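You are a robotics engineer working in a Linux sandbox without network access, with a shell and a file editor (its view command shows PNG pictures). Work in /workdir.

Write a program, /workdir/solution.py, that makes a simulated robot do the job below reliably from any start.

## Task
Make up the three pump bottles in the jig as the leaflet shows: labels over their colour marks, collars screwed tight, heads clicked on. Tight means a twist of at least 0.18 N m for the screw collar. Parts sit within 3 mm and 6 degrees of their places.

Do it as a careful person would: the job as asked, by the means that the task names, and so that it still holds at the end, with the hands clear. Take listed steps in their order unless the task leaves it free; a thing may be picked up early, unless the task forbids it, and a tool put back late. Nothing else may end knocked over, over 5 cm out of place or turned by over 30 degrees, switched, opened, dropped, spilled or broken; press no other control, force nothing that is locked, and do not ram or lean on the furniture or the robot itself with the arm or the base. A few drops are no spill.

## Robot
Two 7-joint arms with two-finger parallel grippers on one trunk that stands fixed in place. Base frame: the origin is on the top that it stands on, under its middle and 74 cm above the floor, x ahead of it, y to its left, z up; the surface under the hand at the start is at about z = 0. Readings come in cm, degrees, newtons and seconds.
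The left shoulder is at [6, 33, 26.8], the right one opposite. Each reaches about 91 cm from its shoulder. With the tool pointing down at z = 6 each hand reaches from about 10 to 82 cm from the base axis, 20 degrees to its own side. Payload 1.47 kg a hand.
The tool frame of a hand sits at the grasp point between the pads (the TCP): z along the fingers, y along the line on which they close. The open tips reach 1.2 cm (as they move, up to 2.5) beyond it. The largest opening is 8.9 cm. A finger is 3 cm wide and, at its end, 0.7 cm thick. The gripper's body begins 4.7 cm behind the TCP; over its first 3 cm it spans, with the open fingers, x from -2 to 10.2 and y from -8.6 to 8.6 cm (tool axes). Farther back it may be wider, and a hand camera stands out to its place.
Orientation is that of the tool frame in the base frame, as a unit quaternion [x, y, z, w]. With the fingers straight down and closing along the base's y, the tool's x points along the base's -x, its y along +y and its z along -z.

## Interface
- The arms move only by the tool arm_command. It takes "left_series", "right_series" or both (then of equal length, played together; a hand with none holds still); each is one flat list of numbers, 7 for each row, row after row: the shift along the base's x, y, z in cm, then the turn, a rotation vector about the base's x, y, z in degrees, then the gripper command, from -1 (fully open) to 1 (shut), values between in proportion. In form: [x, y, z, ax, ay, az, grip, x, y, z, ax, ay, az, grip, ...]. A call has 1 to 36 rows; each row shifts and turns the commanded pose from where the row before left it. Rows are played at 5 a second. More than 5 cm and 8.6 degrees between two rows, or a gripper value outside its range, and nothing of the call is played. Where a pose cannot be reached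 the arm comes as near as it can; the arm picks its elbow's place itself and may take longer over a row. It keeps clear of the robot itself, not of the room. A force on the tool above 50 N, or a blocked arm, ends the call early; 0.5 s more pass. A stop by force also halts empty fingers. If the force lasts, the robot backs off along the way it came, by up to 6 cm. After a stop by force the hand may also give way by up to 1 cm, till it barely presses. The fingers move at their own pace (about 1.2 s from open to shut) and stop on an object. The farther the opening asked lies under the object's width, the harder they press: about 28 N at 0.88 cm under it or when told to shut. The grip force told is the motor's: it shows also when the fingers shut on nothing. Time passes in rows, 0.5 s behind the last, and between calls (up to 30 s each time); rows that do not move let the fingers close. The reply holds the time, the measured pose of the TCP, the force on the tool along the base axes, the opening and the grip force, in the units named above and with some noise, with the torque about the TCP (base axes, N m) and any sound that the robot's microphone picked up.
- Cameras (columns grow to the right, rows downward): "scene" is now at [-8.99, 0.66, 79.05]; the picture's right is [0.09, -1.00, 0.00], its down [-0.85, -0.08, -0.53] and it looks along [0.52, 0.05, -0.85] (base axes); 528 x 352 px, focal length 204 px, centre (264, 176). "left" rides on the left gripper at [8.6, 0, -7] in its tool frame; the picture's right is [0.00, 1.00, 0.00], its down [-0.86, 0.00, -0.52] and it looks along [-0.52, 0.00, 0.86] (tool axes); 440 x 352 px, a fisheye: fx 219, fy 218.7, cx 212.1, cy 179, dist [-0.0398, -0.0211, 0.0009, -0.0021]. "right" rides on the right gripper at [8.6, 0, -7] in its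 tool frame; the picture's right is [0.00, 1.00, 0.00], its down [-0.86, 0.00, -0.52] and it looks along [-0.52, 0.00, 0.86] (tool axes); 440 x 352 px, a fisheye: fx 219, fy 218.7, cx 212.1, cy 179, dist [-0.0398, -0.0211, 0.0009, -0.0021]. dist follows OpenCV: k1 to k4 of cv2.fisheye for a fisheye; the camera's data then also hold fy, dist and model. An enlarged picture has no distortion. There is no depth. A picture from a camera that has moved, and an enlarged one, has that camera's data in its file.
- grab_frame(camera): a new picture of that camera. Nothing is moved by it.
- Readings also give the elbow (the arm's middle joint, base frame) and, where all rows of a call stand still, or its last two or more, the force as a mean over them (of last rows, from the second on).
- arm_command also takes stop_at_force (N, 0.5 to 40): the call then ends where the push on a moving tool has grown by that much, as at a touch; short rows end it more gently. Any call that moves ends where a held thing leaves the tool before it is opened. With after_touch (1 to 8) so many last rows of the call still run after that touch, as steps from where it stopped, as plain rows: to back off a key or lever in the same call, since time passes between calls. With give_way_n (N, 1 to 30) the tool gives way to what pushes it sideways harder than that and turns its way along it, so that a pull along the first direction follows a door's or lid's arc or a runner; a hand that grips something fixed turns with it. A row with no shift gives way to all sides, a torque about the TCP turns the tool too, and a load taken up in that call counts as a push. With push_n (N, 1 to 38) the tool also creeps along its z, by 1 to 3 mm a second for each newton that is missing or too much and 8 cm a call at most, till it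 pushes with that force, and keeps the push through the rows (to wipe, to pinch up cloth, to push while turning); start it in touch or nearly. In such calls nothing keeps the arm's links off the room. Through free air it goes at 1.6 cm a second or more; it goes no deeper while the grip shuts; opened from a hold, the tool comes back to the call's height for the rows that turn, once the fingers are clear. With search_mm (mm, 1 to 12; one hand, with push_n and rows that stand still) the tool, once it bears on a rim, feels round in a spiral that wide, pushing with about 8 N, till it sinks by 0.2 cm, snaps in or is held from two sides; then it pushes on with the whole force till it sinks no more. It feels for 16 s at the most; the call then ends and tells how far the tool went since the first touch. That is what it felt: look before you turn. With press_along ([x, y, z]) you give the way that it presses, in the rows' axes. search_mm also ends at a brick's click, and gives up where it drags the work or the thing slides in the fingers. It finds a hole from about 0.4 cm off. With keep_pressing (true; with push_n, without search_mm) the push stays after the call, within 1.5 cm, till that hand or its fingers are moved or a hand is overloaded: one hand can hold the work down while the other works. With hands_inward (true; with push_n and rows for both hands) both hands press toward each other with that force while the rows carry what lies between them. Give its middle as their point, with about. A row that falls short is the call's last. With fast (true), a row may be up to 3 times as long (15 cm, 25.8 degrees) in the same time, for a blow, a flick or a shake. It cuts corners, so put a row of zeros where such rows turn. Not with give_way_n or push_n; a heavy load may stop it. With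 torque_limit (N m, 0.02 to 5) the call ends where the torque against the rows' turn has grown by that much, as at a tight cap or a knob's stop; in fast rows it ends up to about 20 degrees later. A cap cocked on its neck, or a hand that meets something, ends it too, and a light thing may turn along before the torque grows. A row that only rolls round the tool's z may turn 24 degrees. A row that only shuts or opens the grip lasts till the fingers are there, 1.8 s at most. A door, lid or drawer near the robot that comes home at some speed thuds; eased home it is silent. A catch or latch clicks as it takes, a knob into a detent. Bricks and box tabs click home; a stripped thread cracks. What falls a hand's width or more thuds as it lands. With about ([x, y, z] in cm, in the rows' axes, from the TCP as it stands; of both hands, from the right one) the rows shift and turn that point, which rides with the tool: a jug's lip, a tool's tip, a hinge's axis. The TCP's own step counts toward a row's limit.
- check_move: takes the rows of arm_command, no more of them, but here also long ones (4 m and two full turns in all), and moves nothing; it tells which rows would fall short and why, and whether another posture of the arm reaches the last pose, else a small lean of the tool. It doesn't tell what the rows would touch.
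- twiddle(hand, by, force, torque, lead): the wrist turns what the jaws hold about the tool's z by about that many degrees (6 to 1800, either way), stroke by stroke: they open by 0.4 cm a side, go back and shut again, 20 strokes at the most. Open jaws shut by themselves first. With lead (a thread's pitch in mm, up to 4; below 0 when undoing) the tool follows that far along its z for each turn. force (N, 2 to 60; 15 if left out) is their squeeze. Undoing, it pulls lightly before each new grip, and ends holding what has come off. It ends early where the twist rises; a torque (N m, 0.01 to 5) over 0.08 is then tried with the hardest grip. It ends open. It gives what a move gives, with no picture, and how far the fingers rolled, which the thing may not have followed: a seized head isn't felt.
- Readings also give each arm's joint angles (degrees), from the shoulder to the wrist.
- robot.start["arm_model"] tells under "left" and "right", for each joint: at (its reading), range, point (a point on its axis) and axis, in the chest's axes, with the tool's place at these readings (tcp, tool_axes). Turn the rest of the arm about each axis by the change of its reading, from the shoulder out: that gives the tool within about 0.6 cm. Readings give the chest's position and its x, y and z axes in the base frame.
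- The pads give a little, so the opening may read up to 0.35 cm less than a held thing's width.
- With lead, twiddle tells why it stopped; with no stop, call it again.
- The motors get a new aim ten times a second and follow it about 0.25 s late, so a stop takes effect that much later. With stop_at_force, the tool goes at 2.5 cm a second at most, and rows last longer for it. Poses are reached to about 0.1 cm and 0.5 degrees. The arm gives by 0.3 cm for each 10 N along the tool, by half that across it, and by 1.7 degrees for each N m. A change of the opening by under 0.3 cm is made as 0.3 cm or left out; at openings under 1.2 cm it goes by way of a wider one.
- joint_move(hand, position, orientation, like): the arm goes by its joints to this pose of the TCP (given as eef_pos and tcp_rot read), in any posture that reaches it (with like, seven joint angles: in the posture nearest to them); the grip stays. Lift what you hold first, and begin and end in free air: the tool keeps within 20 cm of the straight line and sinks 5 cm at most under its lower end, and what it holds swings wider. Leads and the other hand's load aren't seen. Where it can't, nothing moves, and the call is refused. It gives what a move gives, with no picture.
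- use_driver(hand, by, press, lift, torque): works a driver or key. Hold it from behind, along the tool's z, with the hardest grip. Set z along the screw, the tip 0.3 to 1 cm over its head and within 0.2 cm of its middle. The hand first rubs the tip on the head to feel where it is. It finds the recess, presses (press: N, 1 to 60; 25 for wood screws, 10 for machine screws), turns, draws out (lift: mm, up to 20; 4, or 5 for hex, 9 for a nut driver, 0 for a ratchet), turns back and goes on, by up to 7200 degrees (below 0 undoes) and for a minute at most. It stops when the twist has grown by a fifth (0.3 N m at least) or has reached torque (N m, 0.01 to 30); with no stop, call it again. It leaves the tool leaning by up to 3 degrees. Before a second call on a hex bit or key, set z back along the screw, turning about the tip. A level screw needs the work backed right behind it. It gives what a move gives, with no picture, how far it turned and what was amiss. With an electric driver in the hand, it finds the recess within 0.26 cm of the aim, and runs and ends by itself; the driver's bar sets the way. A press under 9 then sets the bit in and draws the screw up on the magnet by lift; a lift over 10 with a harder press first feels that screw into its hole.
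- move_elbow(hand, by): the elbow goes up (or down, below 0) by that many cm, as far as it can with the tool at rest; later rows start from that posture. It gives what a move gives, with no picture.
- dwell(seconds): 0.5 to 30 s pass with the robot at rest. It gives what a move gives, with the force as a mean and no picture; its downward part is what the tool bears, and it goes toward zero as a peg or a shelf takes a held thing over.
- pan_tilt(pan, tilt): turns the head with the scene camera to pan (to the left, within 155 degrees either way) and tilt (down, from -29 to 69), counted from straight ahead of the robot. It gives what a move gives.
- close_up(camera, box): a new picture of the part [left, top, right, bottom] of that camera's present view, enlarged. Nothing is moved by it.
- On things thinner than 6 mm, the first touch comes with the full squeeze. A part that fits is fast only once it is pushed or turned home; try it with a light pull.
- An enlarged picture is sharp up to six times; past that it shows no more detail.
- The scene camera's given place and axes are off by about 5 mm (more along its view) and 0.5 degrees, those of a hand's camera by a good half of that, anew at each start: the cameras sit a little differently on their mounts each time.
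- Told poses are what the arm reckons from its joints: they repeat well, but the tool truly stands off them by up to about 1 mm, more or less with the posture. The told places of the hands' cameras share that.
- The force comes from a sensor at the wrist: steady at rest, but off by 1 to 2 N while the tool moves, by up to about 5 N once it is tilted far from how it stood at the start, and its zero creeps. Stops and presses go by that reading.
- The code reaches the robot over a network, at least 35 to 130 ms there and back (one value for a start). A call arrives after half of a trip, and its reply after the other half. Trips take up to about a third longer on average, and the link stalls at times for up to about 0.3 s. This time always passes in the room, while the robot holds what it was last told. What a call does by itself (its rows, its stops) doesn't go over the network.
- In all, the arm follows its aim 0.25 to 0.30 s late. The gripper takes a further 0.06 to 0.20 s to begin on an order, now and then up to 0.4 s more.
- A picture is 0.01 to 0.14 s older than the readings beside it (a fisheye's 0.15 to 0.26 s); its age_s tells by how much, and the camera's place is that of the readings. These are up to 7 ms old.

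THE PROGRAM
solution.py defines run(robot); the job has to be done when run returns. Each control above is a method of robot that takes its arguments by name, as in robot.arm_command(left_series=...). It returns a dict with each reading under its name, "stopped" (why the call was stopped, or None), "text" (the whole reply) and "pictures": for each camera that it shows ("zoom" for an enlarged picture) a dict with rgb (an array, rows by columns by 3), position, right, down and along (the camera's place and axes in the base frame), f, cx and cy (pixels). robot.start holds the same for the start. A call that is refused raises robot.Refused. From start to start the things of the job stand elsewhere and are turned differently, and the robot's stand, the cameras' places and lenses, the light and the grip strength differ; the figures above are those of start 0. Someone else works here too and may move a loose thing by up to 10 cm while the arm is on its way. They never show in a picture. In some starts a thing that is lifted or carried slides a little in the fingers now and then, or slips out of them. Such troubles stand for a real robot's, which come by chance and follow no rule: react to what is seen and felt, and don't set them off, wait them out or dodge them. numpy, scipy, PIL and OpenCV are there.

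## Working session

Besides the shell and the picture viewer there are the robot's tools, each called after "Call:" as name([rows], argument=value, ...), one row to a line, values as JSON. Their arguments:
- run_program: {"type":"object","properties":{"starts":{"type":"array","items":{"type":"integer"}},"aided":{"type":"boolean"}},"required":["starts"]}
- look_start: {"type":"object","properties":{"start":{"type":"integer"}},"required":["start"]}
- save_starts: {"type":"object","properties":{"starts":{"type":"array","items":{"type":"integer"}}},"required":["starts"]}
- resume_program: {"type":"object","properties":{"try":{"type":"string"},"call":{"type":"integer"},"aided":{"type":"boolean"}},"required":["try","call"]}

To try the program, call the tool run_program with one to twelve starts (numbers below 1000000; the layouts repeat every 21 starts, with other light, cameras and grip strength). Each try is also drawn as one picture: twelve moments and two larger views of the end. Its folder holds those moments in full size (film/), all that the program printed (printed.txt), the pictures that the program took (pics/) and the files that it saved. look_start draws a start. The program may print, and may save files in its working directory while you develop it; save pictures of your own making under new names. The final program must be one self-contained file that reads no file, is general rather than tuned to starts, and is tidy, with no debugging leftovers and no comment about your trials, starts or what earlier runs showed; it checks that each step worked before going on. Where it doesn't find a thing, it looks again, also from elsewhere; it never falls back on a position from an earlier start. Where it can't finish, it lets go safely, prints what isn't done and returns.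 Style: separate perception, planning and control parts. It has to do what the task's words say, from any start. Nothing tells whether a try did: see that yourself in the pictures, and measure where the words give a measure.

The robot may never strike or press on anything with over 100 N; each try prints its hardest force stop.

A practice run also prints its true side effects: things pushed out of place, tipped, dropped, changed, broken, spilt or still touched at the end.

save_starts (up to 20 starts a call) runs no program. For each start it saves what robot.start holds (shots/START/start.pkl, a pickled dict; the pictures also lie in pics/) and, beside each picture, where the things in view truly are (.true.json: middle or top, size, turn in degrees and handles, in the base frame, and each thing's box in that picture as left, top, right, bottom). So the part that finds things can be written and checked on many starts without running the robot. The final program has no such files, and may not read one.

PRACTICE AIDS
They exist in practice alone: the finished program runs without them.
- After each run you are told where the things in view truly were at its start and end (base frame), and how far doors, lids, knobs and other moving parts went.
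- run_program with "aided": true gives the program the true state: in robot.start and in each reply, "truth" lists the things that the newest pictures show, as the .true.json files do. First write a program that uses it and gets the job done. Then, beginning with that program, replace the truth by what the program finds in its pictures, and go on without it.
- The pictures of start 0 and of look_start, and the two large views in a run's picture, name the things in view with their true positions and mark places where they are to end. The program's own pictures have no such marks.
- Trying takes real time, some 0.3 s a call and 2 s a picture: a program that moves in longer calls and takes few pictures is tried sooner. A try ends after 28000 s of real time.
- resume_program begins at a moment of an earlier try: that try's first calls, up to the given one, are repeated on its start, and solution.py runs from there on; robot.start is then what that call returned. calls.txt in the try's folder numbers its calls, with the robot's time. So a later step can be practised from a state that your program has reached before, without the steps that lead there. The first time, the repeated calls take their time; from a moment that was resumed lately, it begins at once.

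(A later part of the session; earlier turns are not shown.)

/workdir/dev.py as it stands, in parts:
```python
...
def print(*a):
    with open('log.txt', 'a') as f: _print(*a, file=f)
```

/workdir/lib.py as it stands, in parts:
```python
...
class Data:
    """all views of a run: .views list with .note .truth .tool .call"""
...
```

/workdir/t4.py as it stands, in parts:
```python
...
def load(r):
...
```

```bash
cd /workdir; cat src/f_find.py src/k_kin.py src/l_plan.py
```

```text
def hiders(view, point, things):
    """Those of the things that can come between a camera and something at a point."""
    def before(thing, piece):
        local, eye = (apply(inverse(thing.T), p) - piece.centre for p in (point, view.eye))
        nearest = np.clip(local, -piece.half, piece.half)
        return (eye - nearest) @ (local - nearest) < 0

    return [thing for thing in things if any(before(thing, piece) for piece in thing.pieces)]


def blockers(world, but=None):
    """The things that stand up from the table, save one."""
    things = [t for t in world.fixtures() if t.name in ("jig", "rack", "post")]
    return things + [part for part in world.parts if part is not but]


def sightings(world, views, name, kind):
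    """Places on the table where most views show the colour of a kind of part, the likeliest first."""
    step = 0.4
    places = apply(world.bench, grid((-36, 32), (-60, 59), 0, step))
    places[..., 2] = world.ground(places) + min(kind.width / 2, 1.2)
    things = blockers(world) + [Thing("leaflet", LEAFLET_PROP, shifted(world.leaflet, (-1, 0, 0)))]
    votes, weights = 0, 0.02
    for view in views:
        values, seen = view.read(EVIDENCE[name](view), places, view.cover(things))
        weight = seen * 30 / np.maximum(np.linalg.norm(places - view.eye, axis=-1), 30)
        votes, weights = votes + weight * values, weights + weight
    votes = (votes / weights * world.on_table(places, 0.5)).astype(np.float32)
    size = min(kind.width / 3, 1.2) / step
    blobs = cv2.GaussianBlur(votes, (0, 0), size)
    if kind is not BOTTLE:
        blobs -= cv2.GaussianBlur(votes, (0, 0), 3.5 * size)
    peaks = np.argwhere((blobs >= cv2.dilate(blobs, np.ones((13, 13), np.uint8))) & (blobs > 0.12))
    return sorted(((float(blobs[i, j]), places[i, j]) for i, j in peaks), key=lambda s: -s[0])


def best_views(views, point, things, count):
    """The sharpest of the views in which a point is in plain sight, with what covers each."""
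    usable = []
    for view in sorted(views, key=lambda v: -v.scale(point)):
        cover = view.cover(hiders(view, point, things))
        if view.read(cover, point[None], cover)[1][0] and len(usable) < count:
            usable.append((view, cover))
    return [view for view, _ in usable], [cover for _, cover in usable]


RESTING = (1.5, 1.5, 0.05, 0.2, 0.2, 25)
ANYHOW = (1.0, 1.0, 0.6, 15, 15, 15)


def search_pose(world, part, place, views):
    """The best fit of a part that lies anyhow near a place, or None if no view shows that place."""
    kind, evidence = part.kind, EVIDENCE[part.name]
    views, covers = best_views(views, place + 0.5 * UP, blockers(world, part), 4)
    if not views:
        return None
    step = 15 if kind in (BOTTLE, INSERT) else 30
    guesses = [world.laid(kind, turn(UP, yaw) @ R, place) for R, period in kind.rests for yaw in range(0, period or 1, step)]
    reach = 0.5 + kind.size / 5
    fits = [Fit(kind, T, views[:3], evidence, RESTING, (reach, reach / 2), covers[:3]) for T in guesses]
    fits = [Fit(kind, world.laid(kind, fit.T[:3, :3], apply(fit.T, kind.middle)), views, evidence, RESTING,
                (0.6, 0.3, 0.2), covers) for fit in sorted(fits, key=lambda f: -f.score)[:6]]
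    return settle_pose(world, part, max(fits, key=lambda f: f.score).T, views, covers)


def settle_pose(world, part, T, views, covers):
    """A close fit near a pose: flat on the table or board, unless a tilted one is clearly better."""
    kind, evidence = part.kind, EVIDENCE[part.name]
    free = Fit(kind, T, views, evidence, ANYHOW, (0.5, 0.3, 0.2, 0.12), covers)
    R = free.T[:3, :3]
    axis = np.argmax(np.abs(R[2])) if kind is BOTTLE else 2
    up = R[:, axis] * np.sign(R[2, axis])
    if angle(up, UP) > 14:
        return free
    R = rot_exp(np.cross(up, UP) * math.radians(angle(up, UP)) / max(math.sin(math.radians(angle(up, UP))), 1e-9)) @ R
    flat = Fit(kind, world.laid(kind, R, apply(free.T, kind.middle)), views, evidence, RESTING, (0.3, 0.2, 0.12), covers)
    return free if angle(up, UP) > 3 and free.score > flat.score + 0.08 else flat


# ---------------------------------------------------------------------------------------------
# Planning: where the arms can go without touching anything.
# ---------------------------------------------------------------------------------------------

class Kinematics:
    """An arm's joints. Link frames coincide with the base axes when all joints read zero."""

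    def __init__(self, model, chest):
        self.limits = np.radians(model["range"])
        self.points = np.array(model["point"]) + chest
        self._set_axes(unit(model["axis"]))
        self.rest = pose(np.array(model["tool_axes"]).T, np.array(model["tcp"]) + chest)
        frames = self.frames(-np.radians([model["at"]]))[0]
        self.points = np.array([apply(frames[i], self.points[i]) for i in range(7)])
        self._set_axes(np.array([frames[i, :3, :3] @ self.axes[i] for i in range(7)]))
        self.rest = frames[7] @ self.rest
        self.shoulder = self.points[0]
        self.side = math.copysign(1, self.shoulder[1] - chest[1])
        rows = [(link, beads(np.multiply(a, (1, self.side, 1)), np.multiply(b, (1, self.side, 1)), radius))
                for link, a, b, radius in LINKS]
        self.link_of = np.concatenate([np.full(len(spheres), link) for link, spheres in rows])
        self.links = np.vstack([spheres for _, spheres in rows])
        self.links[:, :2] += self.shoulder[:2]

    def _set_axes(self, joint_axes):
        self.axes = joint_axes
        self.skew = np.array([np.cross(np.eye(3), a) for a in joint_axes])
        self.skew2 = self.skew @ self.skew

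    def frames(self, Q):
        """Poses of the fixed foot and the seven links, for each row of joint angles."""
        steps = np.zeros((len(Q), 7, 4, 4))
        R = np.eye(3) + np.sin(Q)[..., None, None] * self.skew + (1 - np.cos(Q))[..., None, None] * self.skew2
        steps[..., :3, :3] = R
        steps[..., :3, 3] = self.points - (R @ self.points[..., None])[..., 0]
        steps[..., 3, 3] = 1
        frames = np.empty((len(Q), 8, 4, 4))
        frames[:, 0] = np.eye(4)
        for i in range(7):
            frames[:, i + 1] = frames[:, i] @ steps[:, i]
        return frames

    def tool(self, Q):
        return self.frames(Q)[:, 7] @ self.rest

    def spheres(self, Q, hand):
        """Spheres round the links and then those of `hand`, for each row of joint angles."""
        frames = self.frames(Q)
        F = frames[:, self.link_of]
        links = np.empty((len(Q), len(self.links), 4))
        links[..., :3] = (F[..., :3, :3] @ self.links[:, :3, None])[..., 0] + F[..., :3, 3]
        links[..., 3] = self.links[:, 3]
        return np.concatenate([links, carried(frames[:, 7] @ self.rest, hand)], axis=1)

    def _step(self, Q, goals, damping):
        frames = self.frames(Q)
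        tool = frames[:, 7] @ self.rest
        A = (frames[:, :7, :3, :3] @ self.axes[..., None])[..., 0]
        P = (frames[:, :7, :3, :3] @ self.points[..., None])[..., 0] + frames[:, :7, :3, 3]
        J = np.concatenate([np.cross(A, tool[:, None, :3, 3] - P) / 30, A], axis=2)
        error = np.concatenate([(goals[..., :3, 3] - tool[:, :3, 3]) / 30,
                                rot_log(goals[..., :3, :3] @ tool[:, :3, :3].transpose(0, 2, 1))], axis=1)
        weights = np.linalg.solve(J.transpose(0, 2, 1) @ J + damping * np.eye(6), error[..., None])
        return (J @ weights)[..., 0], np.linalg.norm(error, axis=1)

    def solve(self, goals, seeds, rounds=40):
        """Joint angles near each seed that reach its goal, and which of them do."""
        Q = np.array(seeds, float)
        for _ in range(rounds):
            step, error = self._step(Q, goals, 2e-3)
            step *= np.minimum(1, 0.5 / (np.abs(step).max(axis=1, keepdims=True) + 1e-9))
            Q += step
            Q[:, 6] = (Q[:, 6] + np.pi) % (2 * np.pi) - np.pi
            Q = np.clip(Q, self.limits[:, 0], self.limits[:, 1])
        return Q, self._step(Q, goals, 2e-3)[1] < 1e-3

    def follow(self, Q, paths):
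        """The joint angles that the controller passes through along each path of close poses."""
        Q = np.array(Q, float)
        trace, good = [], np.ones(len(Q), bool)
        for k in range(paths.shape[1]):
            before = Q
            for _ in range(3):
                step, error = self._step(Q, paths[:, k], 1e-5)
                Q = Q + np.clip(step, -0.5, 0.5)
            good &= (error < 3e-3) & (np.abs(Q - before).max(axis=1) < 0.45)
            trace.append(Q)
        return np.stack(trace, axis=1), good

    def slack(self, Q):
        """Degrees left to the nearest joint limit."""
        return np.degrees(np.minimum(Q - self.limits[:, 0], self.limits[:, 1] - Q).min(axis=-1))


class Space:
    """Distances from spheres to a set of things, up to FAR."""

    FAR = 5.0

    def __init__(self, things, doubt=0.0):
        self.solids, self.doubt = [], doubt
        for thing in things:
            for piece in thing.pieces:
                R = thing.T[:3, :3]
                self.solids.append((apply(thing.T, piece.centre), R, np.abs(R) @ piece.half, piece))

    def clearance(self, spheres):
        """The least gap of each set of spheres along the last but one axis; negative on overlap."""
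        flat = spheres.reshape(-1, 4)
        x, y, z, radius = np.ascontiguousarray(flat.T)
        radius = radius + self.doubt
        reach = radius + self.FAR
        gaps = np.full(len(flat), self.FAR)
        for centre, R, extent, piece in self.solids:
            near = np.flatnonzero(np.abs(z - centre[2]) < extent[2] + reach)
            near = near[np.abs(y[near] - centre[1]) < extent[1] + reach[near]]
            near = near[np.abs(x[near] - centre[0]) < extent[0] + reach[near]]
            if len(near):
                q = np.abs((flat[near, :3] - centre) @ R) - piece.half
                across = self._box(q[:, 0] + piece.corner, q[:, 1] + piece.corner) - piece.corner
                gaps[near] = np.minimum(gaps[near], self._box(across, q[:, 2]) - radius[near])
        return gaps.reshape(spheres.shape[:-1]).min(axis=-1)

    @staticmethod
    def _box(a, b):
        return np.hypot(np.maximum(a, 0), np.maximum(b, 0)) + np.minimum(np.maximum(a, b), 0)


def sphere_gaps(sets, others):
    """The least gap between each set of spheres and one other set."""
    flat = sets.reshape(-1, 4)
    gaps = (cdist(flat[:, :3], others[:, :3]) - others[:, 3]).min(axis=1) - flat[:, 3]
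    return gaps.reshape(sets.shape[:-1]).min(axis=-1)


def straight(poses, steps):
    """The given poses with evenly spaced ones in between."""
    return np.array([poses[0]] + [between(A, B, (k + 1) / steps) for A, B in zip(poses, poses[1:]) for k in range(steps)])


class Station:
    """A posture from which an arm's tool can follow some poses in straight lines."""

    def __init__(self, arm, poses, trace, cost):
        self.arm, self.poses, self.trace, self.cost = arm, poses, trace, cost


class Planner:
    """Finds postures and routes for one arm at a time."""

    HAND_BULK = np.array([(0, 0, -15, 4.5), (0, 0, -9, 5.5), (9, 0, -8.3, 2.2), (0, 4.5, -4, 4.0), (0, -4.5, -4, 4.0)])

    def __init__(self, world, arms):
        self.world, self.arms = world, arms
        self.random = np.random.default_rng(0)

    def other(self, arm):
        return next(a for a in self.arms if a is not arm)

    def space(self, without=()):
        return Space([t for t in self.world.obstacles() if t not in without and t.name not in without],
                     self.world.doubt)

    def link_clearance(self, arm, Q, space):
        """The least gap between the arm's links and the room, its own body or the other arm's foot."""
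        kin, other = arm.kin, self.other(arm).kin
        spheres = kin.spheres(Q, self.HAND_BULK)
        link = np.append(kin.link_of, np.full(len(self.HAND_BULK), 7))
        gaps = space.clearance(spheres[:, (link > 1) & (link < 7)])
        gaps = np.minimum(gaps, sphere_gaps(spheres[:, link > 1], other.links[other.link_of < 2]) - 2)
        for outer, inner in ((link >= 5, link <= 2), (link == 7, (link == 3) | (link == 4))):
            a, b = spheres[:, outer, None], spheres[:, None, inner]
            own = np.linalg.norm(a[..., :3] - b[..., :3], axis=-1) - a[..., 3] - b[..., 3]
            gaps = np.minimum(gaps, own.min(axis=(1, 2)) + 0.5)
        return gaps

    def seeds(self, arm, goals):
        kin = arm.kin
        wrists = goals[:, :3, 3] - 22 * goals[:, :3, 2] - kin.shoulder
        heading = np.degrees(np.arctan2(wrists[:, 1], wrists[:, 0])) * kin.axes[0, 2]
        shapes = np.array([(-swivel, -15, swivel, 110, roll, 75, 0) for swivel in (0, -35, 35) for roll in (0, -90, 90)]
                          + [(-swivel, 25, -swivel, 70, 0, 80, 0) for swivel in (-40, 40)]
                          + [(0, -15, 0, 110, 0, -20, 0)], float)
        seeds = np.repeat(shapes[None], len(goals), axis=0)
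        seeds[..., 0] += heading[:, None]
        return np.concatenate([np.radians(seeds), np.broadcast_to(arm.joints, (len(goals), 1, 7))], axis=1)

    def stations(self, arm, courses, space, steps=3):
        """For each list of tool poses the best station, or None. The hand itself is not checked."""
        kin = arm.kin
        paths = np.array([straight(poses, steps) for poses in courses])
        seeds = self.seeds(arm, paths[:, 0])
        owner = np.repeat(np.arange(len(paths)), seeds.shape[1])
        Q, good = kin.solve(paths[owner, 0], seeds.reshape(-1, 7))
        good &= kin.slack(Q) > 6
        found = [None] * len(paths)
        if not good.any():
            return found
        owner = owner[good]
        traces, good = kin.follow(Q[good], paths[owner])
        slack = kin.slack(traces).min(axis=1)
        good &= slack > 6
        if not good.any():
            return found
        owner, traces, slack = owner[good], traces[good], slack[good]
        gaps = self.link_clearance(arm, traces.reshape(-1, 7), space).reshape(len(traces), -1).min(axis=1)
        J = np.degrees(traces)
        costs = (np.maximum(0, 30 - slack) / 20 + np.maximum(0, 4 - gaps) / 2
                 + np.maximum(0, 45 - J[..., 3].min(axis=1)) / 25
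                 + np.maximum(0, 25 - np.abs(J[..., 5]).min(axis=1)) / 20
                 + 0.3 * (J[:, 0, 2] / 70) ** 2 + 0.3 * (J[:, 0, 4] / 100) ** 2
                 + np.ptp(J, axis=1).max(axis=1) / 100
                 + np.abs(J[:, 0] - np.degrees(arm.joints)).sum(axis=1) / 800)
        for k in np.argsort(-costs):
            if gaps[k] > 1.2:
                found[owner[k]] = Station(arm, courses[owner[k]], traces[k], costs[k])
        return found

    def best_station(self, arms, courses, costs, space, batch=24):
        """The cheapest station of any of the arms for any of the courses, or None."""
        order, best = np.argsort(costs, kind="stable"), None
        for first in range(0, len(order), batch):
            chosen = order[first:first + batch]
            if best and costs[chosen[0]] + 0.4 > best.cost:
                break
            for arm in arms:
                for k, station in zip(chosen, self.stations(arm, [courses[k] for k in chosen], space)):
                    if station:
                        station.cost += costs[k]
                        best = station if not best or station.cost < best.cost else best
        return best

    def viewpoint(self, arms, target, distance, azimuth_cost=None, slants=(27, 42), beyond=None):
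        """A station from which a hand's camera has a clear view of a point.

        azimuth_cost rates the direction in which the camera stands off from the point.
        """
        sight = np.array([-LENS[0], 0.0, math.sqrt(distance ** 2 - LENS[0] ** 2)])
        poses, costs = [], []
        for azimuth, slant, roll in itertools.product(range(0, 360, 20), slants, (0, -40, 40, -90, 90, 180)):
            out = level(azimuth) * math.sin(math.radians(slant)) + UP * math.cos(math.radians(slant))
            R = turn(out, roll) @ axes(-out, UP) @ axes(sight, (0, 0, -1)).T
            poses.append(pose(R, target + distance * out - R @ LENS))
            costs.append(angle(R[:, 2], -UP) / 50 + (azimuth_cost(azimuth) if azimuth_cost else 0))
        poses, costs = np.array(poses), np.array(costs)
        space = self.space()
        lenses = poses[:, :3, :3] @ LENS + poses[:, :3, 3]
        rays = target + unit(lenses - target)[:, None] * np.linspace(1.5, distance, 16)[:, None]
        rays = np.concatenate([rays, np.full((*rays.shape[:2], 1), -self.world.doubt)], axis=2)
        hidden = self.space([beyond, "unseen"]).clearance(rays)
        costs += 3.0 * (hidden < 0.1) + np.maximum(0, 1 - hidden)
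        free = (space.clearance(carried(poses, hand_spheres(WIDEST))) > 2.0) & np.isfinite(costs)
        return self.best_station(arms, poses[free, None], costs[free], space)

    def rest(self, arm, busy=None):
        """A station near the arm's own shoulder, away from the spheres `busy` of the other arm."""
        kin, space = arm.kin, self.space()
        courses, costs = [], []
        for heading, radius, height in itertools.product((20, 0, 45, 80, 120, -25), (26, 34), (6, 18, 30)):
            out = level(heading * kin.side)
            courses.append([pose(axes(-UP + out * height / 30, out), kin.shoulder + radius * out + height * UP)])
            costs.append(abs(heading - 20) / 100 + radius / 30 + height / 40)
        options = [(station.cost + cost, k, station)
                   for k, (station, cost) in enumerate(zip(self.stations(arm, courses, space), costs)) if station]
        for margin in (9, 5):
            for _, _, station in sorted(options):
                spheres = kin.spheres(station.trace[:1], arm.load())
                moving = spheres[:, np.append(kin.link_of, np.full(len(arm.load()), 7)) > 1]
                if space.clearance(moving)[0] > 3 and (busy is None or sphere_gaps(moving, busy)[0] > margin):
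                    return station
        return None

    def route(self, arm, goal):
        """Joint angles to pass through on a free way to `goal`, or None."""
        kin, other, start = arm.kin, self.other(arm), arm.joints
        space, load = self.space([arm.held]), arm.load()
        standing = other.kin.spheres(other.joints[None], other.load())[0]

        def clearance(Q):
            hand = carried(kin.tool(Q), load)
            body = kin.spheres(Q, self.HAND_BULK)[:, np.count_nonzero(kin.link_of < 2):]
            return np.min([space.clearance(hand), self.link_clearance(arm, Q, space),
                           sphere_gaps(body, standing) - 2], axis=0)

        ends = np.array([start, goal])
        end_gaps, end_tools = clearance(ends) - 0.15, kin.tool(ends)

        def free(Q):
            away = cdist(kin.tool(Q)[:, :3, 3], end_tools[:, :3, 3])
            return clearance(Q) > np.minimum(2.5, (end_gaps + 0.2 * away).min(axis=1))

        def passable(a, b):
            count = int(np.degrees(np.abs(b - a) @ (1.2, 1.2, 1, 1, 0.6, 0.6, 0.3)) / 4) + 3
            return free(np.linspace(a, b, count)).all()

        raised = np.array([shifted(T, lift * UP) for lift in (6, 14) for T in end_tools])
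        lifted, good = kin.solve(raised, np.vstack([ends, ends]))
        nodes, known = np.vstack([ends, lifted[good]]), {}
        for spread in (0.0, 0.2, 0.4, 0.6, 0.9):
            if spread:
                share = self.random.uniform(-0.1, 1.1, (60, 1))
                extra = start + share * (goal - start) + self.random.normal(0, spread, (60, 7))
                extra = extra[kin.slack(extra) > 8]
                nodes = np.vstack([nodes, extra[free(extra)][:25]]) if len(extra) else nodes
            way = self._search(nodes, known, passable)
            if way:
                return [q for a, b in zip(way, way[1:]) for q in self._split(kin, nodes[a], nodes[b])]
        return None

    @staticmethod
    def _search(nodes, known, passable, budget=120):
        """The shortest way from node 0 to node 1, checking links only as they are needed."""
        lengths = cdist(*[nodes * (1.2, 1.2, 1, 1, 0.6, 0.6, 0.4)] * 2) + 0.3
        for _ in range(budget):
            for (a, b), good in known.items():
                if not good:
                    lengths[a, b] = lengths[b, a] = 0
            before = dijkstra(lengths, indices=1, return_predecessors=True)[1]
            way = [0]
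            while way[-1] > 1 or len(way) == 1:
                way.append(before[way[-1]])
            if way[-1] < 0:
                return None
            for link in zip(way, way[1:]):
                if link not in known:
                    known[link] = passable(*nodes[list(link)])
                if not known[link]:
                    break
            else:
                return way
        return None

    def _split(self, kin, a, b):
        """Cuts a joint-space line into stretches whose tool paths are straight enough for joint_move."""
        tips = kin.tool(np.linspace(a, b, 9))[:, :3, 3]
        bend = np.linalg.norm(tips - np.linspace(tips[0], tips[-1], 9), axis=1).max()
        if bend < 12 and tips[:, 2].min() > min(tips[0, 2], tips[-1, 2]) - 2.5:
            return [b]
        return self._split(kin, a, (a + b) / 2) + self._split(kin, (a + b) / 2, b)
```

```bash
cd /workdir; cat src/m_control.py src/p_eyes.py; cat gather.py dev.py lib.py t3.py t4.py t5.py build.py
```

```text
# ---------------------------------------------------------------------------------------------
# Control: the arms and their grippers.
# ---------------------------------------------------------------------------------------------

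class Setback(Exception):
    """A step has not worked and can be tried anew."""


class Link:
    """The connection to the robot, with its latest readings."""

    def __init__(self, robot):
        self.robot = robot
        self.readings = dict(robot.start)
        self.settled = True

    def call(self, control, **arguments):
        try:
            reply = getattr(self.robot, control)(**arguments)
        except self.robot.Refused as refusal:
            raise Setback(f"{control} was refused: {refusal}") from None
        self.readings.update(reply)
        if control not in ("grab_frame", "close_up"):
            self.settled = control == "dwell"
        return reply

    def settle(self):
        if not self.settled:
            self.call("dwell", seconds=0.5)


class Arm:
    def __init__(self, link, name):
        self.link, self.name = link, name
        self.kin = Kinematics(link.readings["arm_model"][name], np.array(link.readings["chest position"]))
        self.opening = min(self.width, WIDEST)
        self.held, self.grasp = None, None

    def _reading(self, what):
        return np.array(self.link.readings[f"{self.name}_{what}"], float)

    @property
    def tool(self):
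        return pose(Rotation.from_quat(self._reading("tcp_rot")).as_matrix(), self._reading("eef_pos"))

    @property
    def joints(self):
        return np.radians(self._reading("joint angles"))

    @property
    def width(self):
        return float(self._reading("grip_width"))

    @property
    def force(self):
        return self._reading("force")

    def load(self):
        """Spheres round the hand and the part in it, in the tool frame."""
        spheres = hand_spheres(self.width)
        return spheres if self.held is None else np.vstack([spheres, carried(self.grasp, self.held.kind.spheres)])

    def _play(self, rows, **options):
        grip = float(np.clip(1 - 2 * self.opening / WIDEST, -1, 1))
        series = [float(v) for row in rows for v in (*row, grip)]
        return self.link.call("arm_command", **{f"{self.name}_series": series}, **options)

    def set_opening(self, width):
        self.opening = width
        return self._play([np.zeros(6)])

    def line(self, goal, step=2.0, **options):
        """Moves the tool straight to a pose, `step` cm a row; returns the last reply."""
        start = self.tool
        distance, degrees = gap(start, goal)
        count = max(1, math.ceil(max(distance / step, degrees / 6)))
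        row = np.append(goal[:3, 3] - start[:3, 3], np.degrees(rot_log(goal[:3, :3] @ start[:3, :3].T))) / count
        for first in range(0, count, 36):
            reply = self._play([row] * min(36, count - first), **options)
            if reply["stopped"]:
                break
        return reply

    def place(self, goal, tolerance=0.04):
        """Brings the tool to a pose through free air and takes out what error is left."""
        for _ in range(4):
            self.line(goal)
            self.link.settle()
            distance, degrees = gap(self.tool, goal)
            if distance < tolerance and degrees < 0.3:
                return
        if distance > 0.2 or degrees > 1.5:
            raise Setback(f"the {self.name} hand stays {distance:.1f} cm and {degrees:.0f} degrees off its aim")

    def travel(self, route):
        for q in route:
            T = self.kin.tool(q[None])[0]
            reply = self.link.call("joint_move", hand=self.name, position=T[:3, 3].tolist(),
                                   orientation=Rotation.from_matrix(T[:3, :3]).as_quat().tolist(),
                                   like=np.degrees(q).tolist())
            if reply["stopped"] or gap(self.tool, T)[0] > 1.5:
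                raise Setback(f"the {self.name} arm was stopped on its way: {reply['stopped']}")


class Mover:
    """Takes one arm to a station while the other keeps out of its way."""

    def __init__(self, planner):
        self.planner = planner
        self.resting = set()

    def go(self, station):
        arm, other = station.arm, self.planner.other(station.arm)
        busy = arm.kin.spheres(station.trace[::2], Planner.HAND_BULK).reshape(-1, 4)
        standing = other.kin.spheres(other.joints[None], Planner.HAND_BULK)[:, np.count_nonzero(other.kin.link_of < 2):]
        if other not in self.resting or sphere_gaps(standing, busy)[0] < 5:
            self.park(other, busy)
        self.resting.discard(arm)
        self._travel(station)

    def park(self, arm, busy=None):
        station = self.planner.rest(arm, busy)
        if station is None:
            raise Setback(f"the {arm.name} arm has no place to wait")
        self._travel(station)
        self.resting.add(arm)

    def _travel(self, station):
        route = self.planner.route(station.arm, station.trace[0])
        if route is None:
            raise Setback(f"the {station.arm.name} arm finds no free way")
        station.arm.travel(route)


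# ---------------------------------------------------------------------------------------------
# Looking: moves the cameras and keeps the world up to date.
# ---------------------------------------------------------------------------------------------

class Cameras:
    """Takes pictures."""

    def __init__(self, link, arms):
        self.link, self.arms = link, {arm.name: arm for arm in arms}
        self.cameras = {name: Camera(name) for name in ("scene", *self.arms)}
        self.pictures = dict(link.readings["pictures"])

    def _view(self, name, picture):
        spheres = [arm.kin.spheres(arm.joints[None], hand_spheres(arm.width))[0] for arm in self.arms.values()]
        if name in self.arms:
            told = self.arms[name].tool @ CAMERA_MOUNT
        else:
            told = pose(axes(picture["along"], picture["right"]), picture["position"])
        return View(self.cameras[name], picture, told, np.vstack(spheres))

    def whole(self, name):
        self.link.settle()
        self.pictures[name] = self.link.call("grab_frame", camera=name)["pictures"][name]
        return self._view(name, self.pictures[name])

    def close(self, name, point, radius):
        """An enlarged picture of a ball of that radius round a point."""
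        self.link.settle()
        frame = self._view(name, self.pictures[name])
        local = frame.local(point)
        half = frame.focal[0] * radius / np.linalg.norm(local) * np.array([1 if name in self.arms else 1.5, 1])
        half = np.minimum(half * max(1, frame.size[0] / 12 / half[0]), frame.size / 2 - 1)
        middle = np.clip(frame.pixels(local), half, frame.size - half)
        reply = self.link.call("close_up", camera=name, box=[*map(float, middle - half), *map(float, middle + half)])
        return self._view(name, reply["pictures"]["zoom"])

def true_pose(t):
    name=t['name']; kind=BOTTLE if 'refill' in name else INSERT if 'insert' in name else COLLAR if 'collar' in name else HEAD if 'head' in name else None
    if kind is None: return None
    R=turn(UP,t['yaw']-90)
    T=pose(R,np.array(t['centre'])-R@(kind.middle+((1.05,0,0) if kind is HEAD else 0)))
    return Part(kind,T,name.split()[0] if kind is BOTTLE else None)
def run(robot):
    t0=_time.time(); robot=Recorder(robot)
    link=Link(robot); arms=[Arm(link,h) for h in('left','right')]; cams=Cameras(link,arms)
    v=cams._view('scene',cams.pictures['scene']); bench,q=find_bench(v)
    world=World(bench); world.leaflet=find_leaflet(v,bench)
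    pl=Planner(world,arms); mv=Mover(pl)
    truth={}
    def upd():
        for t in link.readings.get('truth',[]): truth[(t['name'],tuple(np.round(t['centre'])))]=t
    upd()
    def view(arms_,X,d,az,slants=(27,42),w=30,beyond=None):
        c=_time.process_time()
        st=pl.viewpoint(arms_,X,d,(lambda a:abs(wrap(a-az))/w) if az is not None else None,slants,beyond)
        if st is None: _print('no view',X,az); return None
        c1=_time.process_time()
        try: mv.go(st)
        except Setback as e: _print('SETBACK',e); return None
        a=st.arm; lens=apply(a.tool,LENS)
        print(robot.n,link.readings['time'],a.name,'az',az,round(bearing(lens-X)),'tilt',round(angle(a.tool[:3,2],-UP)),'cost %.1f'%st.cost,'dq',np.degrees(a.joints-st.trace[0]).round(),'cpu %.1f %.1f'%(c1-c,_time.process_time()-c1))
        return a
    for a in arms:
        try: mv.park(a)
        except Setback as e: _print('SETBACK',e)
    robot.note('scene'); cams.whole('scene'); upd(); cams.close('scene',bench[:3,3]+5*UP,14)
    for a in arms:
        s=a.kin.side; X=bench[:3,3]+JIG_TOP*UP
        home=bearing(a.kin.shoulder-X)
        for az in (home+180,home+90,home,home-90):
            if view([a],X,32,az,(22,35)):
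                robot.note('jig',a.name); cams.close(a.name,X,15); cams.whole(a.name); upd()
        for p,az in (((3,s*32,2),0),((-8,s*34,2),-90*s),((0,s*30,2),180)):
            if view([a],apply(bench,p),40,az,(15,27)):
                robot.note('survey',a.name); cams.whole(a.name); upd()
        world.doubt=0
        if a is arms[0]: world.bench=pose(None,[t for t in truth.values() if 'jig' in t['name']][0]['centre']*np.array([1,1,0]))
    world.parts=[p for p in map(true_pose,truth.values()) if p]; world.surveyed=True
    print(len(world.parts),'parts')
    for p in sorted(world.parts,key=lambda p:p.middle[1]):
        if p.kind is INSERT and abs(p.middle[1]-world.bench[1,3]-27)>2: continue
        X=p.middle if p.kind is not INSERT else p.T[:3,3]+1.5*UP
        d=26 if p.kind is BOTTLE else 20; r=p.kind.size+1.5 if p.kind is not INSERT else 4
        a=view([arms[int(X[1]<0)]],X,d,None,beyond=p)
        if not a: continue
        robot.note('part',p.name,X); cams.close(a.name,X,r)
        az=bearing(apply(a.tool,LENS)-X)
        st=pl.viewpoint([a],X,d,lambda z:max(0,110-abs(wrap(z-az)))/25,beyond=p)
        if st:
            try: mv.go(st); robot.note('part',p.name,X); cams.close(a.name,X,r)
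            except Setback as e: _print('SETBACK',e)
    _print('real',_time.time()-t0)


import pickle as _pickle, time as _time, traceback as _tb
np.set_printoptions(precision=2, suppress=True, linewidth=170)
def _pack(r):
    r = dict(r)
    if r.get('pictures'):
        r['pictures'] = {k: dict(p, rgb=cv2.imencode('.png', np.ascontiguousarray(p['rgb']))[1].tobytes()) for k, p in r['pictures'].items()}
    return r
class Recorder:
    def __init__(s, robot):
        s.robot = robot; s.start = robot.start; s.Refused = robot.Refused; s.n = 0
        s.write(('start', {}, _pack(robot.start)))
    def write(s, e):
        with open('log.pkl', 'ab') as f: _pickle.dump(e, f)
    def note(s, *a): s.write(('note', a, None))
    def __getattr__(s, name):
        def f(**kw):
            s.n += 1
            try: r = getattr(s.robot, name)(**kw)
            except s.Refused as e:
                s.write((name, kw, str(e))); print('   REFUSED', s.n, name, e); raise
            s.write((name, kw, _pack(r))); return r
        return f
_print = print
def print(*a):
    with open('log.txt', 'a') as f: _print(*a, file=f)
import glob,pickle,json,sys,time
exec(''.join(open(f).read() for f in sorted(glob.glob('/workdir/src/*.py'))))
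from mont import mont
np.set_printoptions(precision=2,suppress=True,linewidth=170)
def P(f): return pickle.load(open(f,'rb'))
def readlog(run):
    out=[]
    with open(f'/workdir/runs/{run}/log.pkl','rb') as f:
        while True:
            try: e=pickle.load(f)
            except EOFError: break
            out.append(e)
    return out
def unpack(r):
    r=dict(r)
    if r.get('pictures'): r['pictures']={k:dict(p,rgb=cv2.imdecode(np.frombuffer(p['rgb'],np.uint8),1)) for k,p in r['pictures'].items()}
    return r
class Stub:
    Refused=Exception
    def __init__(s,st): s.start=st
class Data:
    """all views of a run: .views list with .note .truth .tool .call"""
    def __init__(s,run):
        log=readlog(run); s.run=run; st=unpack(log[0][2]); s.link=Link(Stub(st)); s.arms=[Arm(s.link,h) for h in('left','right')]; s.cams=Cameras(s.link,s.arms)
        s.views=[]; note=('start',); s.truth={}; n=0
        for k,(name,kw,r) in enumerate(log):
            if name=='note': note=kw; continue
            n+=name!='start'
            if isinstance(r,str): continue
            r=unpack(r); s.link.readings.update(r)
            for t in r.get('truth',[]): s.truth[(t['name'],tuple(np.round(t['centre'])))]=t
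            for c,p in (r.get('pictures') or {}).items():
                cam=kw['camera'] if c=='zoom' else c
                v=s.cams._view(cam,p); v.note=note; v.zoom=c=='zoom'; v.truth=r.get('truth'); v.call=n; v.time=s.link.readings['time']
                v.tool=s.cams.arms[cam].tool if cam!='scene' else None; v.width=s.cams.arms[cam].width if cam!='scene' else None
                s.views.append(v)
        s.truth=list(s.truth.values())
    def sel(s,note=None,cam=None,zoom=None): return [v for v in s.views if (note is None or v.note[0]==note) and (cam is None or v.camera.name==cam) and (zoom is None or v.zoom==zoom)]
def bgr(v): return np.ascontiguousarray(v.rgb[...,::-1])
from lib import *
RUNS=['014_start%d'%i for i in (1,5,13,14)]+['015_start%d'%i for i in (0,2,3,4,6,8,10,11,12,16,18,19)]
def calib(d,verbose=False):
    bench,q=find_bench(d.views[[v.camera.name for v in d.views].index('scene')]); out={}
    jt=np.array([t for t in d.truth if 'jig' in t['name']][0]['centre'])*[1,1,0]
    for h in ('left','right'):
        V=d.sel('jig',h,True); b=centre_jig(V[0],bench); t0=time.time()
        f=Fit(JigTop,b,V,None,(2,2,.05,.05,.05,3),(1.0,.6,.3,.2,.15),cameras=[V[0].camera]); c=V[0].camera.correction; out[h]=f.T
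        per=[Fit(JigTop,f.T,[v],None,(2,2,.001,.001,.001,3),(.2,.15)).T[:2,3]-f.T[:2,3] for v in V]
        if verbose: print(d.run[4:],h[0],'err',f.T[:3,3]-jt,'%.2f'%bearing(f.T[:,0]),'cam',c[:3,3],np.degrees(rot_log(c[:3,:3])),'sc %.2f'%f.score,'per %.3f'%np.abs(per).max())
    V=d.sel('scene','scene',True); b=out['right']; Fit.MOUNT_SPREAD=(.5,.5,.8,.5,.5,.5)
    f0=centre_jig(V[0],b); V[0].camera.correction=inverse(V[0].told)@b@inverse(f0)@V[0].told
    f=Fit(JigTop,b,V,None,(.001,)*6,(.6,.3,.2),cameras=[V[0].camera]); Fit.MOUNT_SPREAD=(.3,.3,.4,.4,.4,.4)
    d.bench=b; return out
def showfit(f,sc=1):
    ims=[]
    for e in f.edges:
        im=np.clip(bgr(e.view)*1.3,0,255).astype(np.uint8); im=cv2.resize(im,None,fx=sc,fy=sc)
        for p,t,s in zip(e.view.project(apply(f.T,e.points)),e.targets,e.strength):
            cv2.circle(im,tuple(np.rint((t+.5)*sc-.5).astype(int)),1,(0,int(255*s),int(255*(1-s))),-1); q=np.rint((p+.5)*sc-.5).astype(int); im[min(q[1],im.shape[0]-1),min(q[0],im.shape[1]-1)]=(255,0,255)
        ims.append(im)
    return ims
if __name__=='__main__':
    for r in RUNS: calib(Data(r),True)
from t3 import *
exec(open('gather.py').read().split('def run')[0])
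def load(r):
    d=Data(r); calib(d)
    for h in ('left','right'): balance(d.cams.cameras[h],d.sel('jig',h,True),d.bench)
    balance(d.cams.cameras['scene'],d.sel('scene','scene',True),d.bench)
    d.parts=[]
    for t in d.truth:
        p=true_pose(t)
        if p: p.tilt=t['tilt']; p.true=t; d.parts.append(p)
    return d
if __name__=='__main__':
    S={}
    for r in RUNS:
        d=load(r); print(r,[d.cams.cameras[c].white.round() for c in ('left','right','scene')])
        W=World(d.bench)
        for v in d.sel('part')+d.sel('survey',zoom=False):
            N=(smoothed(v)+3)/(v.camera.white+3); allm=v.cover(d.parts+[t for t in W.fixtures() if t.name in('jig','rack','post','pegs')]); big=cv2.dilate(allm,np.ones((7,7),np.uint8))
            def add(k,px):
                if len(px): S.setdefault(k+('' if v.zoom else '_s'),[]).append(px[np.random.randint(len(px),size=min(len(px),60))])
            for p in d.parts:
                if p.tilt or p.kind is INSERT and not v.zoom: continue
                m=np.zeros_like(allm)
                for pc in p.pieces[:3]: v.paint(m,apply(p.T,pc.points))
                m=cv2.erode(m,np.ones((7,7) if v.zoom else (3,3),np.uint8))&~v.cover([q for q in d.parts if q is not p]+[t for t in W.fixtures() if t.name in('jig','rack') and p.kind is not INSERT])
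                add(p.colour or p.kind.name,N[m>0])
            for k,g in(('board',grid((-16.5,12.5),(-36.5,36.5),.9,.5)),('table',grid((-30,-18),(-40,50),0,.5)),('table',grid((-18,12),(38,55),0,.5))):
                val,seen=v.read(N,apply(d.bench,g),big); add(k,val[seen])
            val,seen=v.read(N,apply(d.bench,grid((5.5,8.5),(18.5,35.5),10.3,.3)),cv2.dilate(v.cover(d.parts),np.ones((5,5),np.uint8))); add('rack',val[seen])
    S={k:np.vstack(v) for k,v in S.items()}; pickle.dump(S,open('v/col.pkl','wb'))
    col=dict(pink=(180,0,255),green=(0,200,0),blue=(255,80,0),collar=(0,220,255),head=(0,0,0),insert=(200,200,0),board=(160,130,110),table=(120,170,210),rack=(0,80,160))
    ims=[]
    for suf in ('','_s'):
      for mode in (0,1):
        im=np.full((520,760,3),255,np.uint8)
        for k in col:
            if k+suf not in S: continue
            L=np.log(S[k+suf]); a=L[:,0]-L[:,1]; b=L[:,2]-L[:,1]; l=np.log(S[k+suf].mean(1))
            if suf=='' and mode==0 or suf and mode==0: print(k+suf,len(a),'a',np.percentile(a,[5,50,95]),'b',np.percentile(b,[5,50,95]),'l',np.percentile(l,[5,50,95]))
            x,y=(a*200+380,260-b*180) if mode==0 else ((b-a)*160+380,100-l*150)
            for u,w in list(zip(x,y))[::max(1,len(x)//2500)]: cv2.circle(im,(int(u),int(w)),1,col[k],-1)
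        ims.append(im)
    mont(ims,'v/a.png',2)
from t4 import *
def ptrue(d,name,X):
    c=[p for p in d.parts if p.name==name]; p=min(c,key=lambda p:np.linalg.norm(np.array(p.true['centre'])[:2]-X[:2])); return p,np.linalg.norm(np.array(p.true['centre'])[:2]-X[:2])
def world_of(d):
    W=World(d.bench); W.leaflet=find_leaflet(d.sel('scene','scene',False)[0],d.bench); return W
if __name__=='__main__':
  for r in RUNS:
    d=load(r); W=world_of(d); V=d.sel('jig',zoom=False)+d.sel('survey',zoom=False); out=r[9:]+': '
    for name,kind in (('pink bottle',BOTTLE),('green bottle',BOTTLE),('blue bottle',BOTTLE),('collar',COLLAR),('head',HEAD)):
        S=sightings(W,V,name,kind); out+=name[0]+'['
        for s,X in S[:6]:
            p,e=ptrue(d,name,X); out+='%.2f%s '%(s,'*' if e>kind.size else '')
        out+='] '
        for p in d.parts:
            if p.name==name: W.parts.append(p)
    print(out)
import glob,sys
src=''.join(open(f).read() for f in sorted(glob.glob('/workdir/src/*.py')))
for f in sys.argv[1:]: src+=open(f).read()
open('/workdir/solution.py','w').write(src); compile(src,'solution.py','exec'); print(len(src.splitlines()),'lines')
```

```bash
cd /workdir; cat fake.py; cat mont.py; ls runs; python3 -c "
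import json;print(json.dumps(json.load(open('shots/0/pics/000_scene.true.json')) if __import__('os').path.exists('shots/0/pics/000_scene.true.json') else 0)[:1500])"; ls shots/0 shots/0/*
```

```text
# kinematic dry run without pictures
from lib import *
import os
exec(open('dev.py').read())
class Fake:
    class Refused(Exception): pass
    def __init__(s,n):
        s.start=P(f'/workdir/shots/{n}/start.pkl'); T={}
        for c in ['scene','left','right']:
            for t in json.load(open(f'/workdir/shots/{n}/pics/000_{c}.true.json'))['things']: T[(t['name'],tuple(t['centre']))]=t
        s.start['truth']=list(T.values()); s.r=dict(s.start)
    def joint_move(s,hand,position,orientation,like):
        s.r.update({hand+'_eef_pos':position,hand+'_tcp_rot':orientation,hand+'_joint angles':like}); s.r['time']+=3; return dict(s.r)
    def dwell(s,seconds): return dict(s.r)
    def grab_frame(s,camera): return dict(s.r)
    def close_up(s,camera,box): return dict(s.r,pictures={'zoom':s.start['pictures'][camera]})
if __name__=='__main__':
    exec(open('gather.py').read()); Recorder.write=lambda s,e:None; _pack=lambda r:r
    for n in sys.argv[1:]: run(Fake(int(n)))
import sys,cv2,numpy as np
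def mont(files,out,cols=2,scale=1.0,gain=1.0):
    ims=[cv2.imread(f) if isinstance(f,str) else f for f in files]
    h=max(i.shape[0] for i in ims); w=max(i.shape[1] for i in ims)
    rows=(len(ims)+cols-1)//cols
    M=np.zeros((rows*h,cols*w,3),np.uint8)
    for k,i in enumerate(ims):
        M[(k//cols)*h:(k//cols)*h+i.shape[0],(k%cols)*w:(k%cols)*w+i.shape[1]]=i
    if gain!=1: M=np.clip(M.astype(np.float32)*gain,0,255).astype(np.uint8)
    if scale!=1: M=cv2.resize(M,None,fx=scale,fy=scale,interpolation=cv2.INTER_CUBIC if scale>1 else cv2.INTER_AREA)
    cv2.imwrite(out,M)
if __name__=='__main__':
    mont(sys.argv[5:],sys.argv[1],int(sys.argv[2]),float(sys.argv[3]),float(sys.argv[4]))
002_start1
003_start0
005_start0
006_start0
007_start5
008_start17
009_start17
010_start17
011_start17
012_start17
013_start17
014_start1
014_start13
014_start14
014_start5
015_start0
015_start10
015_start11
015_start12
015_start16
015_start18
015_start19
015_start2
015_start3
015_start4
015_start6
015_start8
{"time_s": 0.0, "things": [{"name": "pink refill bottle", "centre": [30.7, 2.8, 6.3], "size": [4.4, 4.4, 10.8], "yaw": 91.0, "tilt": 0, "foot_top_z": [0.9, 11.7], "box": [263, 177, 274, 197]}, {"name": "pump insert", "centre": [46.0, 37.5, 7.7], "size": [2.3, 2.3, 12.4], "yaw": -90.0, "tilt": 0, "foot_top_z": [1.5, 13.9], "box": [189, 139, 198, 157]}, {"name": "green refill bottle", "centre": [39.2, 36.2, 6.3], "size": [4.4, 4.4, 10.8], "yaw": 52.0, "tilt": 0, "foot_top_z": [0.9, 11.7], "box": [185, 153, 203, 175]}, {"name": "pump insert", "centre": [46.0, 31.5, 7.7], "size": [2.3, 2.3, 12.4], "yaw": -90.0, "tilt": 0, "foot_top_z": [1.5, 13.9], "box": [202, 140, 210, 158]}, {"name": "blue refill bottle", "centre": [42.9, -20.0, 6.3], "size": [4.4, 4.4, 10.8], "yaw": 77.0, "tilt":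 0, "foot_top_z": [0.9, 11.7], "box": [315, 156, 331, 177]}, {"name": "pump insert", "centre": [46.0, 25.5, 7.7], "size": [2.3, 2.3, 12.4], "yaw": -90.0, "tilt": 0, "foot_top_z": [1.5, 13.9], "box": [216, 141, 223, 159]}, {"name": "screw collar", "centre": [35.3, -15.2, 1.8], "size": [3.2, 3.0, 1.8], "yaw": 165.0, "tilt": 0, "foot_top_z": [0.9, 2.7], "box": [307, 181, 315, 190]}, {"name": "pump head", "centre": [25.7, 11.5, 2.2], "size": [2.6, 4.7, 2.5], "yaw": 42.0, "tilt": 0, "foot_top_z": [0.9, 3.4], "box": [240, 196, 251, 205]}, {"name": "screw collar", "centre": [25.4, -13.8, 1.8], "size": [3.2, 3.0, 1.8], "yaw": -81.0, "tilt": 0, "foot_top_z": [0.9, 2.7], "box": [304, 202, 312, 211]}, {"name": "
shots/0/start.pkl

shots/0:
pics
start.pkl

shots/0/pics:
000_left.json
000_left.png
000_left.true.json
000_right.json
000_right.png
000_right.true.json
000_scene.json
000_scene.png
000_scene.true.json
```

View /workdir/start0/pics/000_scene.png

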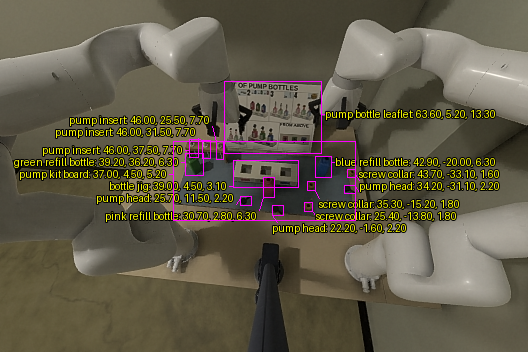

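```bash
cd /workdir; cat > t6.py <<'EOF'
from t5 import *
if __name__=='__main__':
  for r in RUNS:
    d=Data(r); J=np.array([t for t in d.truth if 'jig' in t['name']][0]['centre'])*[1,1,0]
    s=r[9:]+' J%s: '%J[:2]
    for t in sorted(d.truth,key=lambda t:t['name']):
        n=t['name']
        if 'refill' in n or 'collar' in n or 'head' in n:
            c=np.array(t['centre'])-J
            s+='%s(%.0f,%.0f%s) '%(n[0].upper() if 'refill' in n else n.split()[1][0],c[0],c[1],',t%d z%.1f'%(t['tilt'],c[2]) if t['tilt'] else '')
    print(s)
EOF
python3 t6.py
```

```text
1 J[ 39.  -15.5]: B(4,-20) G(-14,13) P(-12,23) h(-18,-38) h(-6,-24) h(10,-14) c(-18,-22,t35 z1.6) c(7,-34) c(-3,-38,t21 z1.4) 
5 J[ 34.  -20.5]: B(11,-19) G(10,45,t90 z2.2) P(-12,11) h(12,-4) h(5,-31) h(-15,-36) c(9,2) c(4,-19) c(-18,-21,t23 z1.5) 
13 J[39.  -5.5]: B(11,-5) G(-15,29) P(20,29,t90 z2.2) h(-6,-42,t180 z1.3) h(6,-30) h(-13,-29) c(10,7) c(10,-12) c(-13,0) 
14 J[39.  -5.5]: B(-14,-44,t90 z2.2) G(-1,44,t90 z2.2) P(-24,8,t90 z2.2) h(2,-33) h(0,-20) h(-2,-26) c(10,-4) c(-10,-4) c(-9,-12) 
0 J[39.   4.5]: B(4,-24) G(0,32) P(-8,-2) h(-13,7) h(-17,-6) h(-5,-36) c(-4,-20) c(-14,-18) c(5,-38,t31 z1.6) 
2 J[ 39.  -15.5]: B(10,-31) G(-1,22) P(-12,45,t90 z2.8) h(-14,-1) h(9,-10) h(-13,-35) c(10,-0) c(-1,-23) c(-14,-25) 
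3 J[34.  -0.5]: B(-9,2) G(-10,46,t90 z2.8) P(-13,22) h(-17,8) h(-12,-7) h(-2,-29) c(8,-31) c(10,0) c(-1,-38,t26 z1.5) 
4 J[39.  -5.5]: B(6,-32) G(11,44,t90 z2.2) P(-5,18) h(-23,1,t180 z1.3) h(-15,-31) h(-1,-26) c(-3,-38,t23 z1.5) c(-13,-9) c(14,-25,t25 z1.5) 
6 J[39.   4.5]: B(-2,-18) G(2,32) P(-10,12) h(-8,-34) h(1,-39) h(-19,-4) c(11,-33) c(-10,-4) c(9,-38,t20 z1.4) 
8 J[ 39.  -15.5]: B(9,-4) G(-10,4) P(-12,15) h(6,-22) h(2,-38) h(-24,-12,t180 z1.3) c(8,-30) c(-16,-26) c(-9,-28) 
10 J[39.   4.5]: B(10,-28) G(1,29) P(-14,29) h(-2,-19) h(-15,-16) h(0,-38) c(-18,5,t21 z1.4) c(5,-19) c(-18,-6,t28 z1.6) 
11 J[39.   4.5]: B(-10,3) G(-12,45,t90 z2.2) P(2,44,t90 z2.2) h(10,-4) h(-14,-7) h(-8,-18) c(0,-38,t23 z1.4) c(-0,-30) c(12,-11) 
12 J[39.  -5.5]: B(1,-24) G(1,46,t90 z2.2) P(-8,36) h(-18,-20) h(10,-36) h(-6,-30) c(-17,-8) c(-14,0) c(14,-25,t26 z1.5) 
16 J[39.  -5.5]: B(-9,-4) G(-11,44,t90 z2.2) P(-1,19) h(1,-30) h(-17,-39) h(8,-28) c(11,-4) c(11,-10) c(-3,-35) 
18 J[39.   4.5]: B(5,-28) G(-1,34) P(-15,-1) h(-9,-25) h(8,-38,t90 z1.0) h(11,-15) c(12,11) c(-4,-35) c(-10,-16) 
19 J[39.  -5.5]: B(6,-32) G(21,29,t90 z2.2) P(-14,20) h(-8,-34) h(8,-20) h(-23,0,t180 z1.3) c(-14,12) c(4,-27) c(9,-7) 
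```

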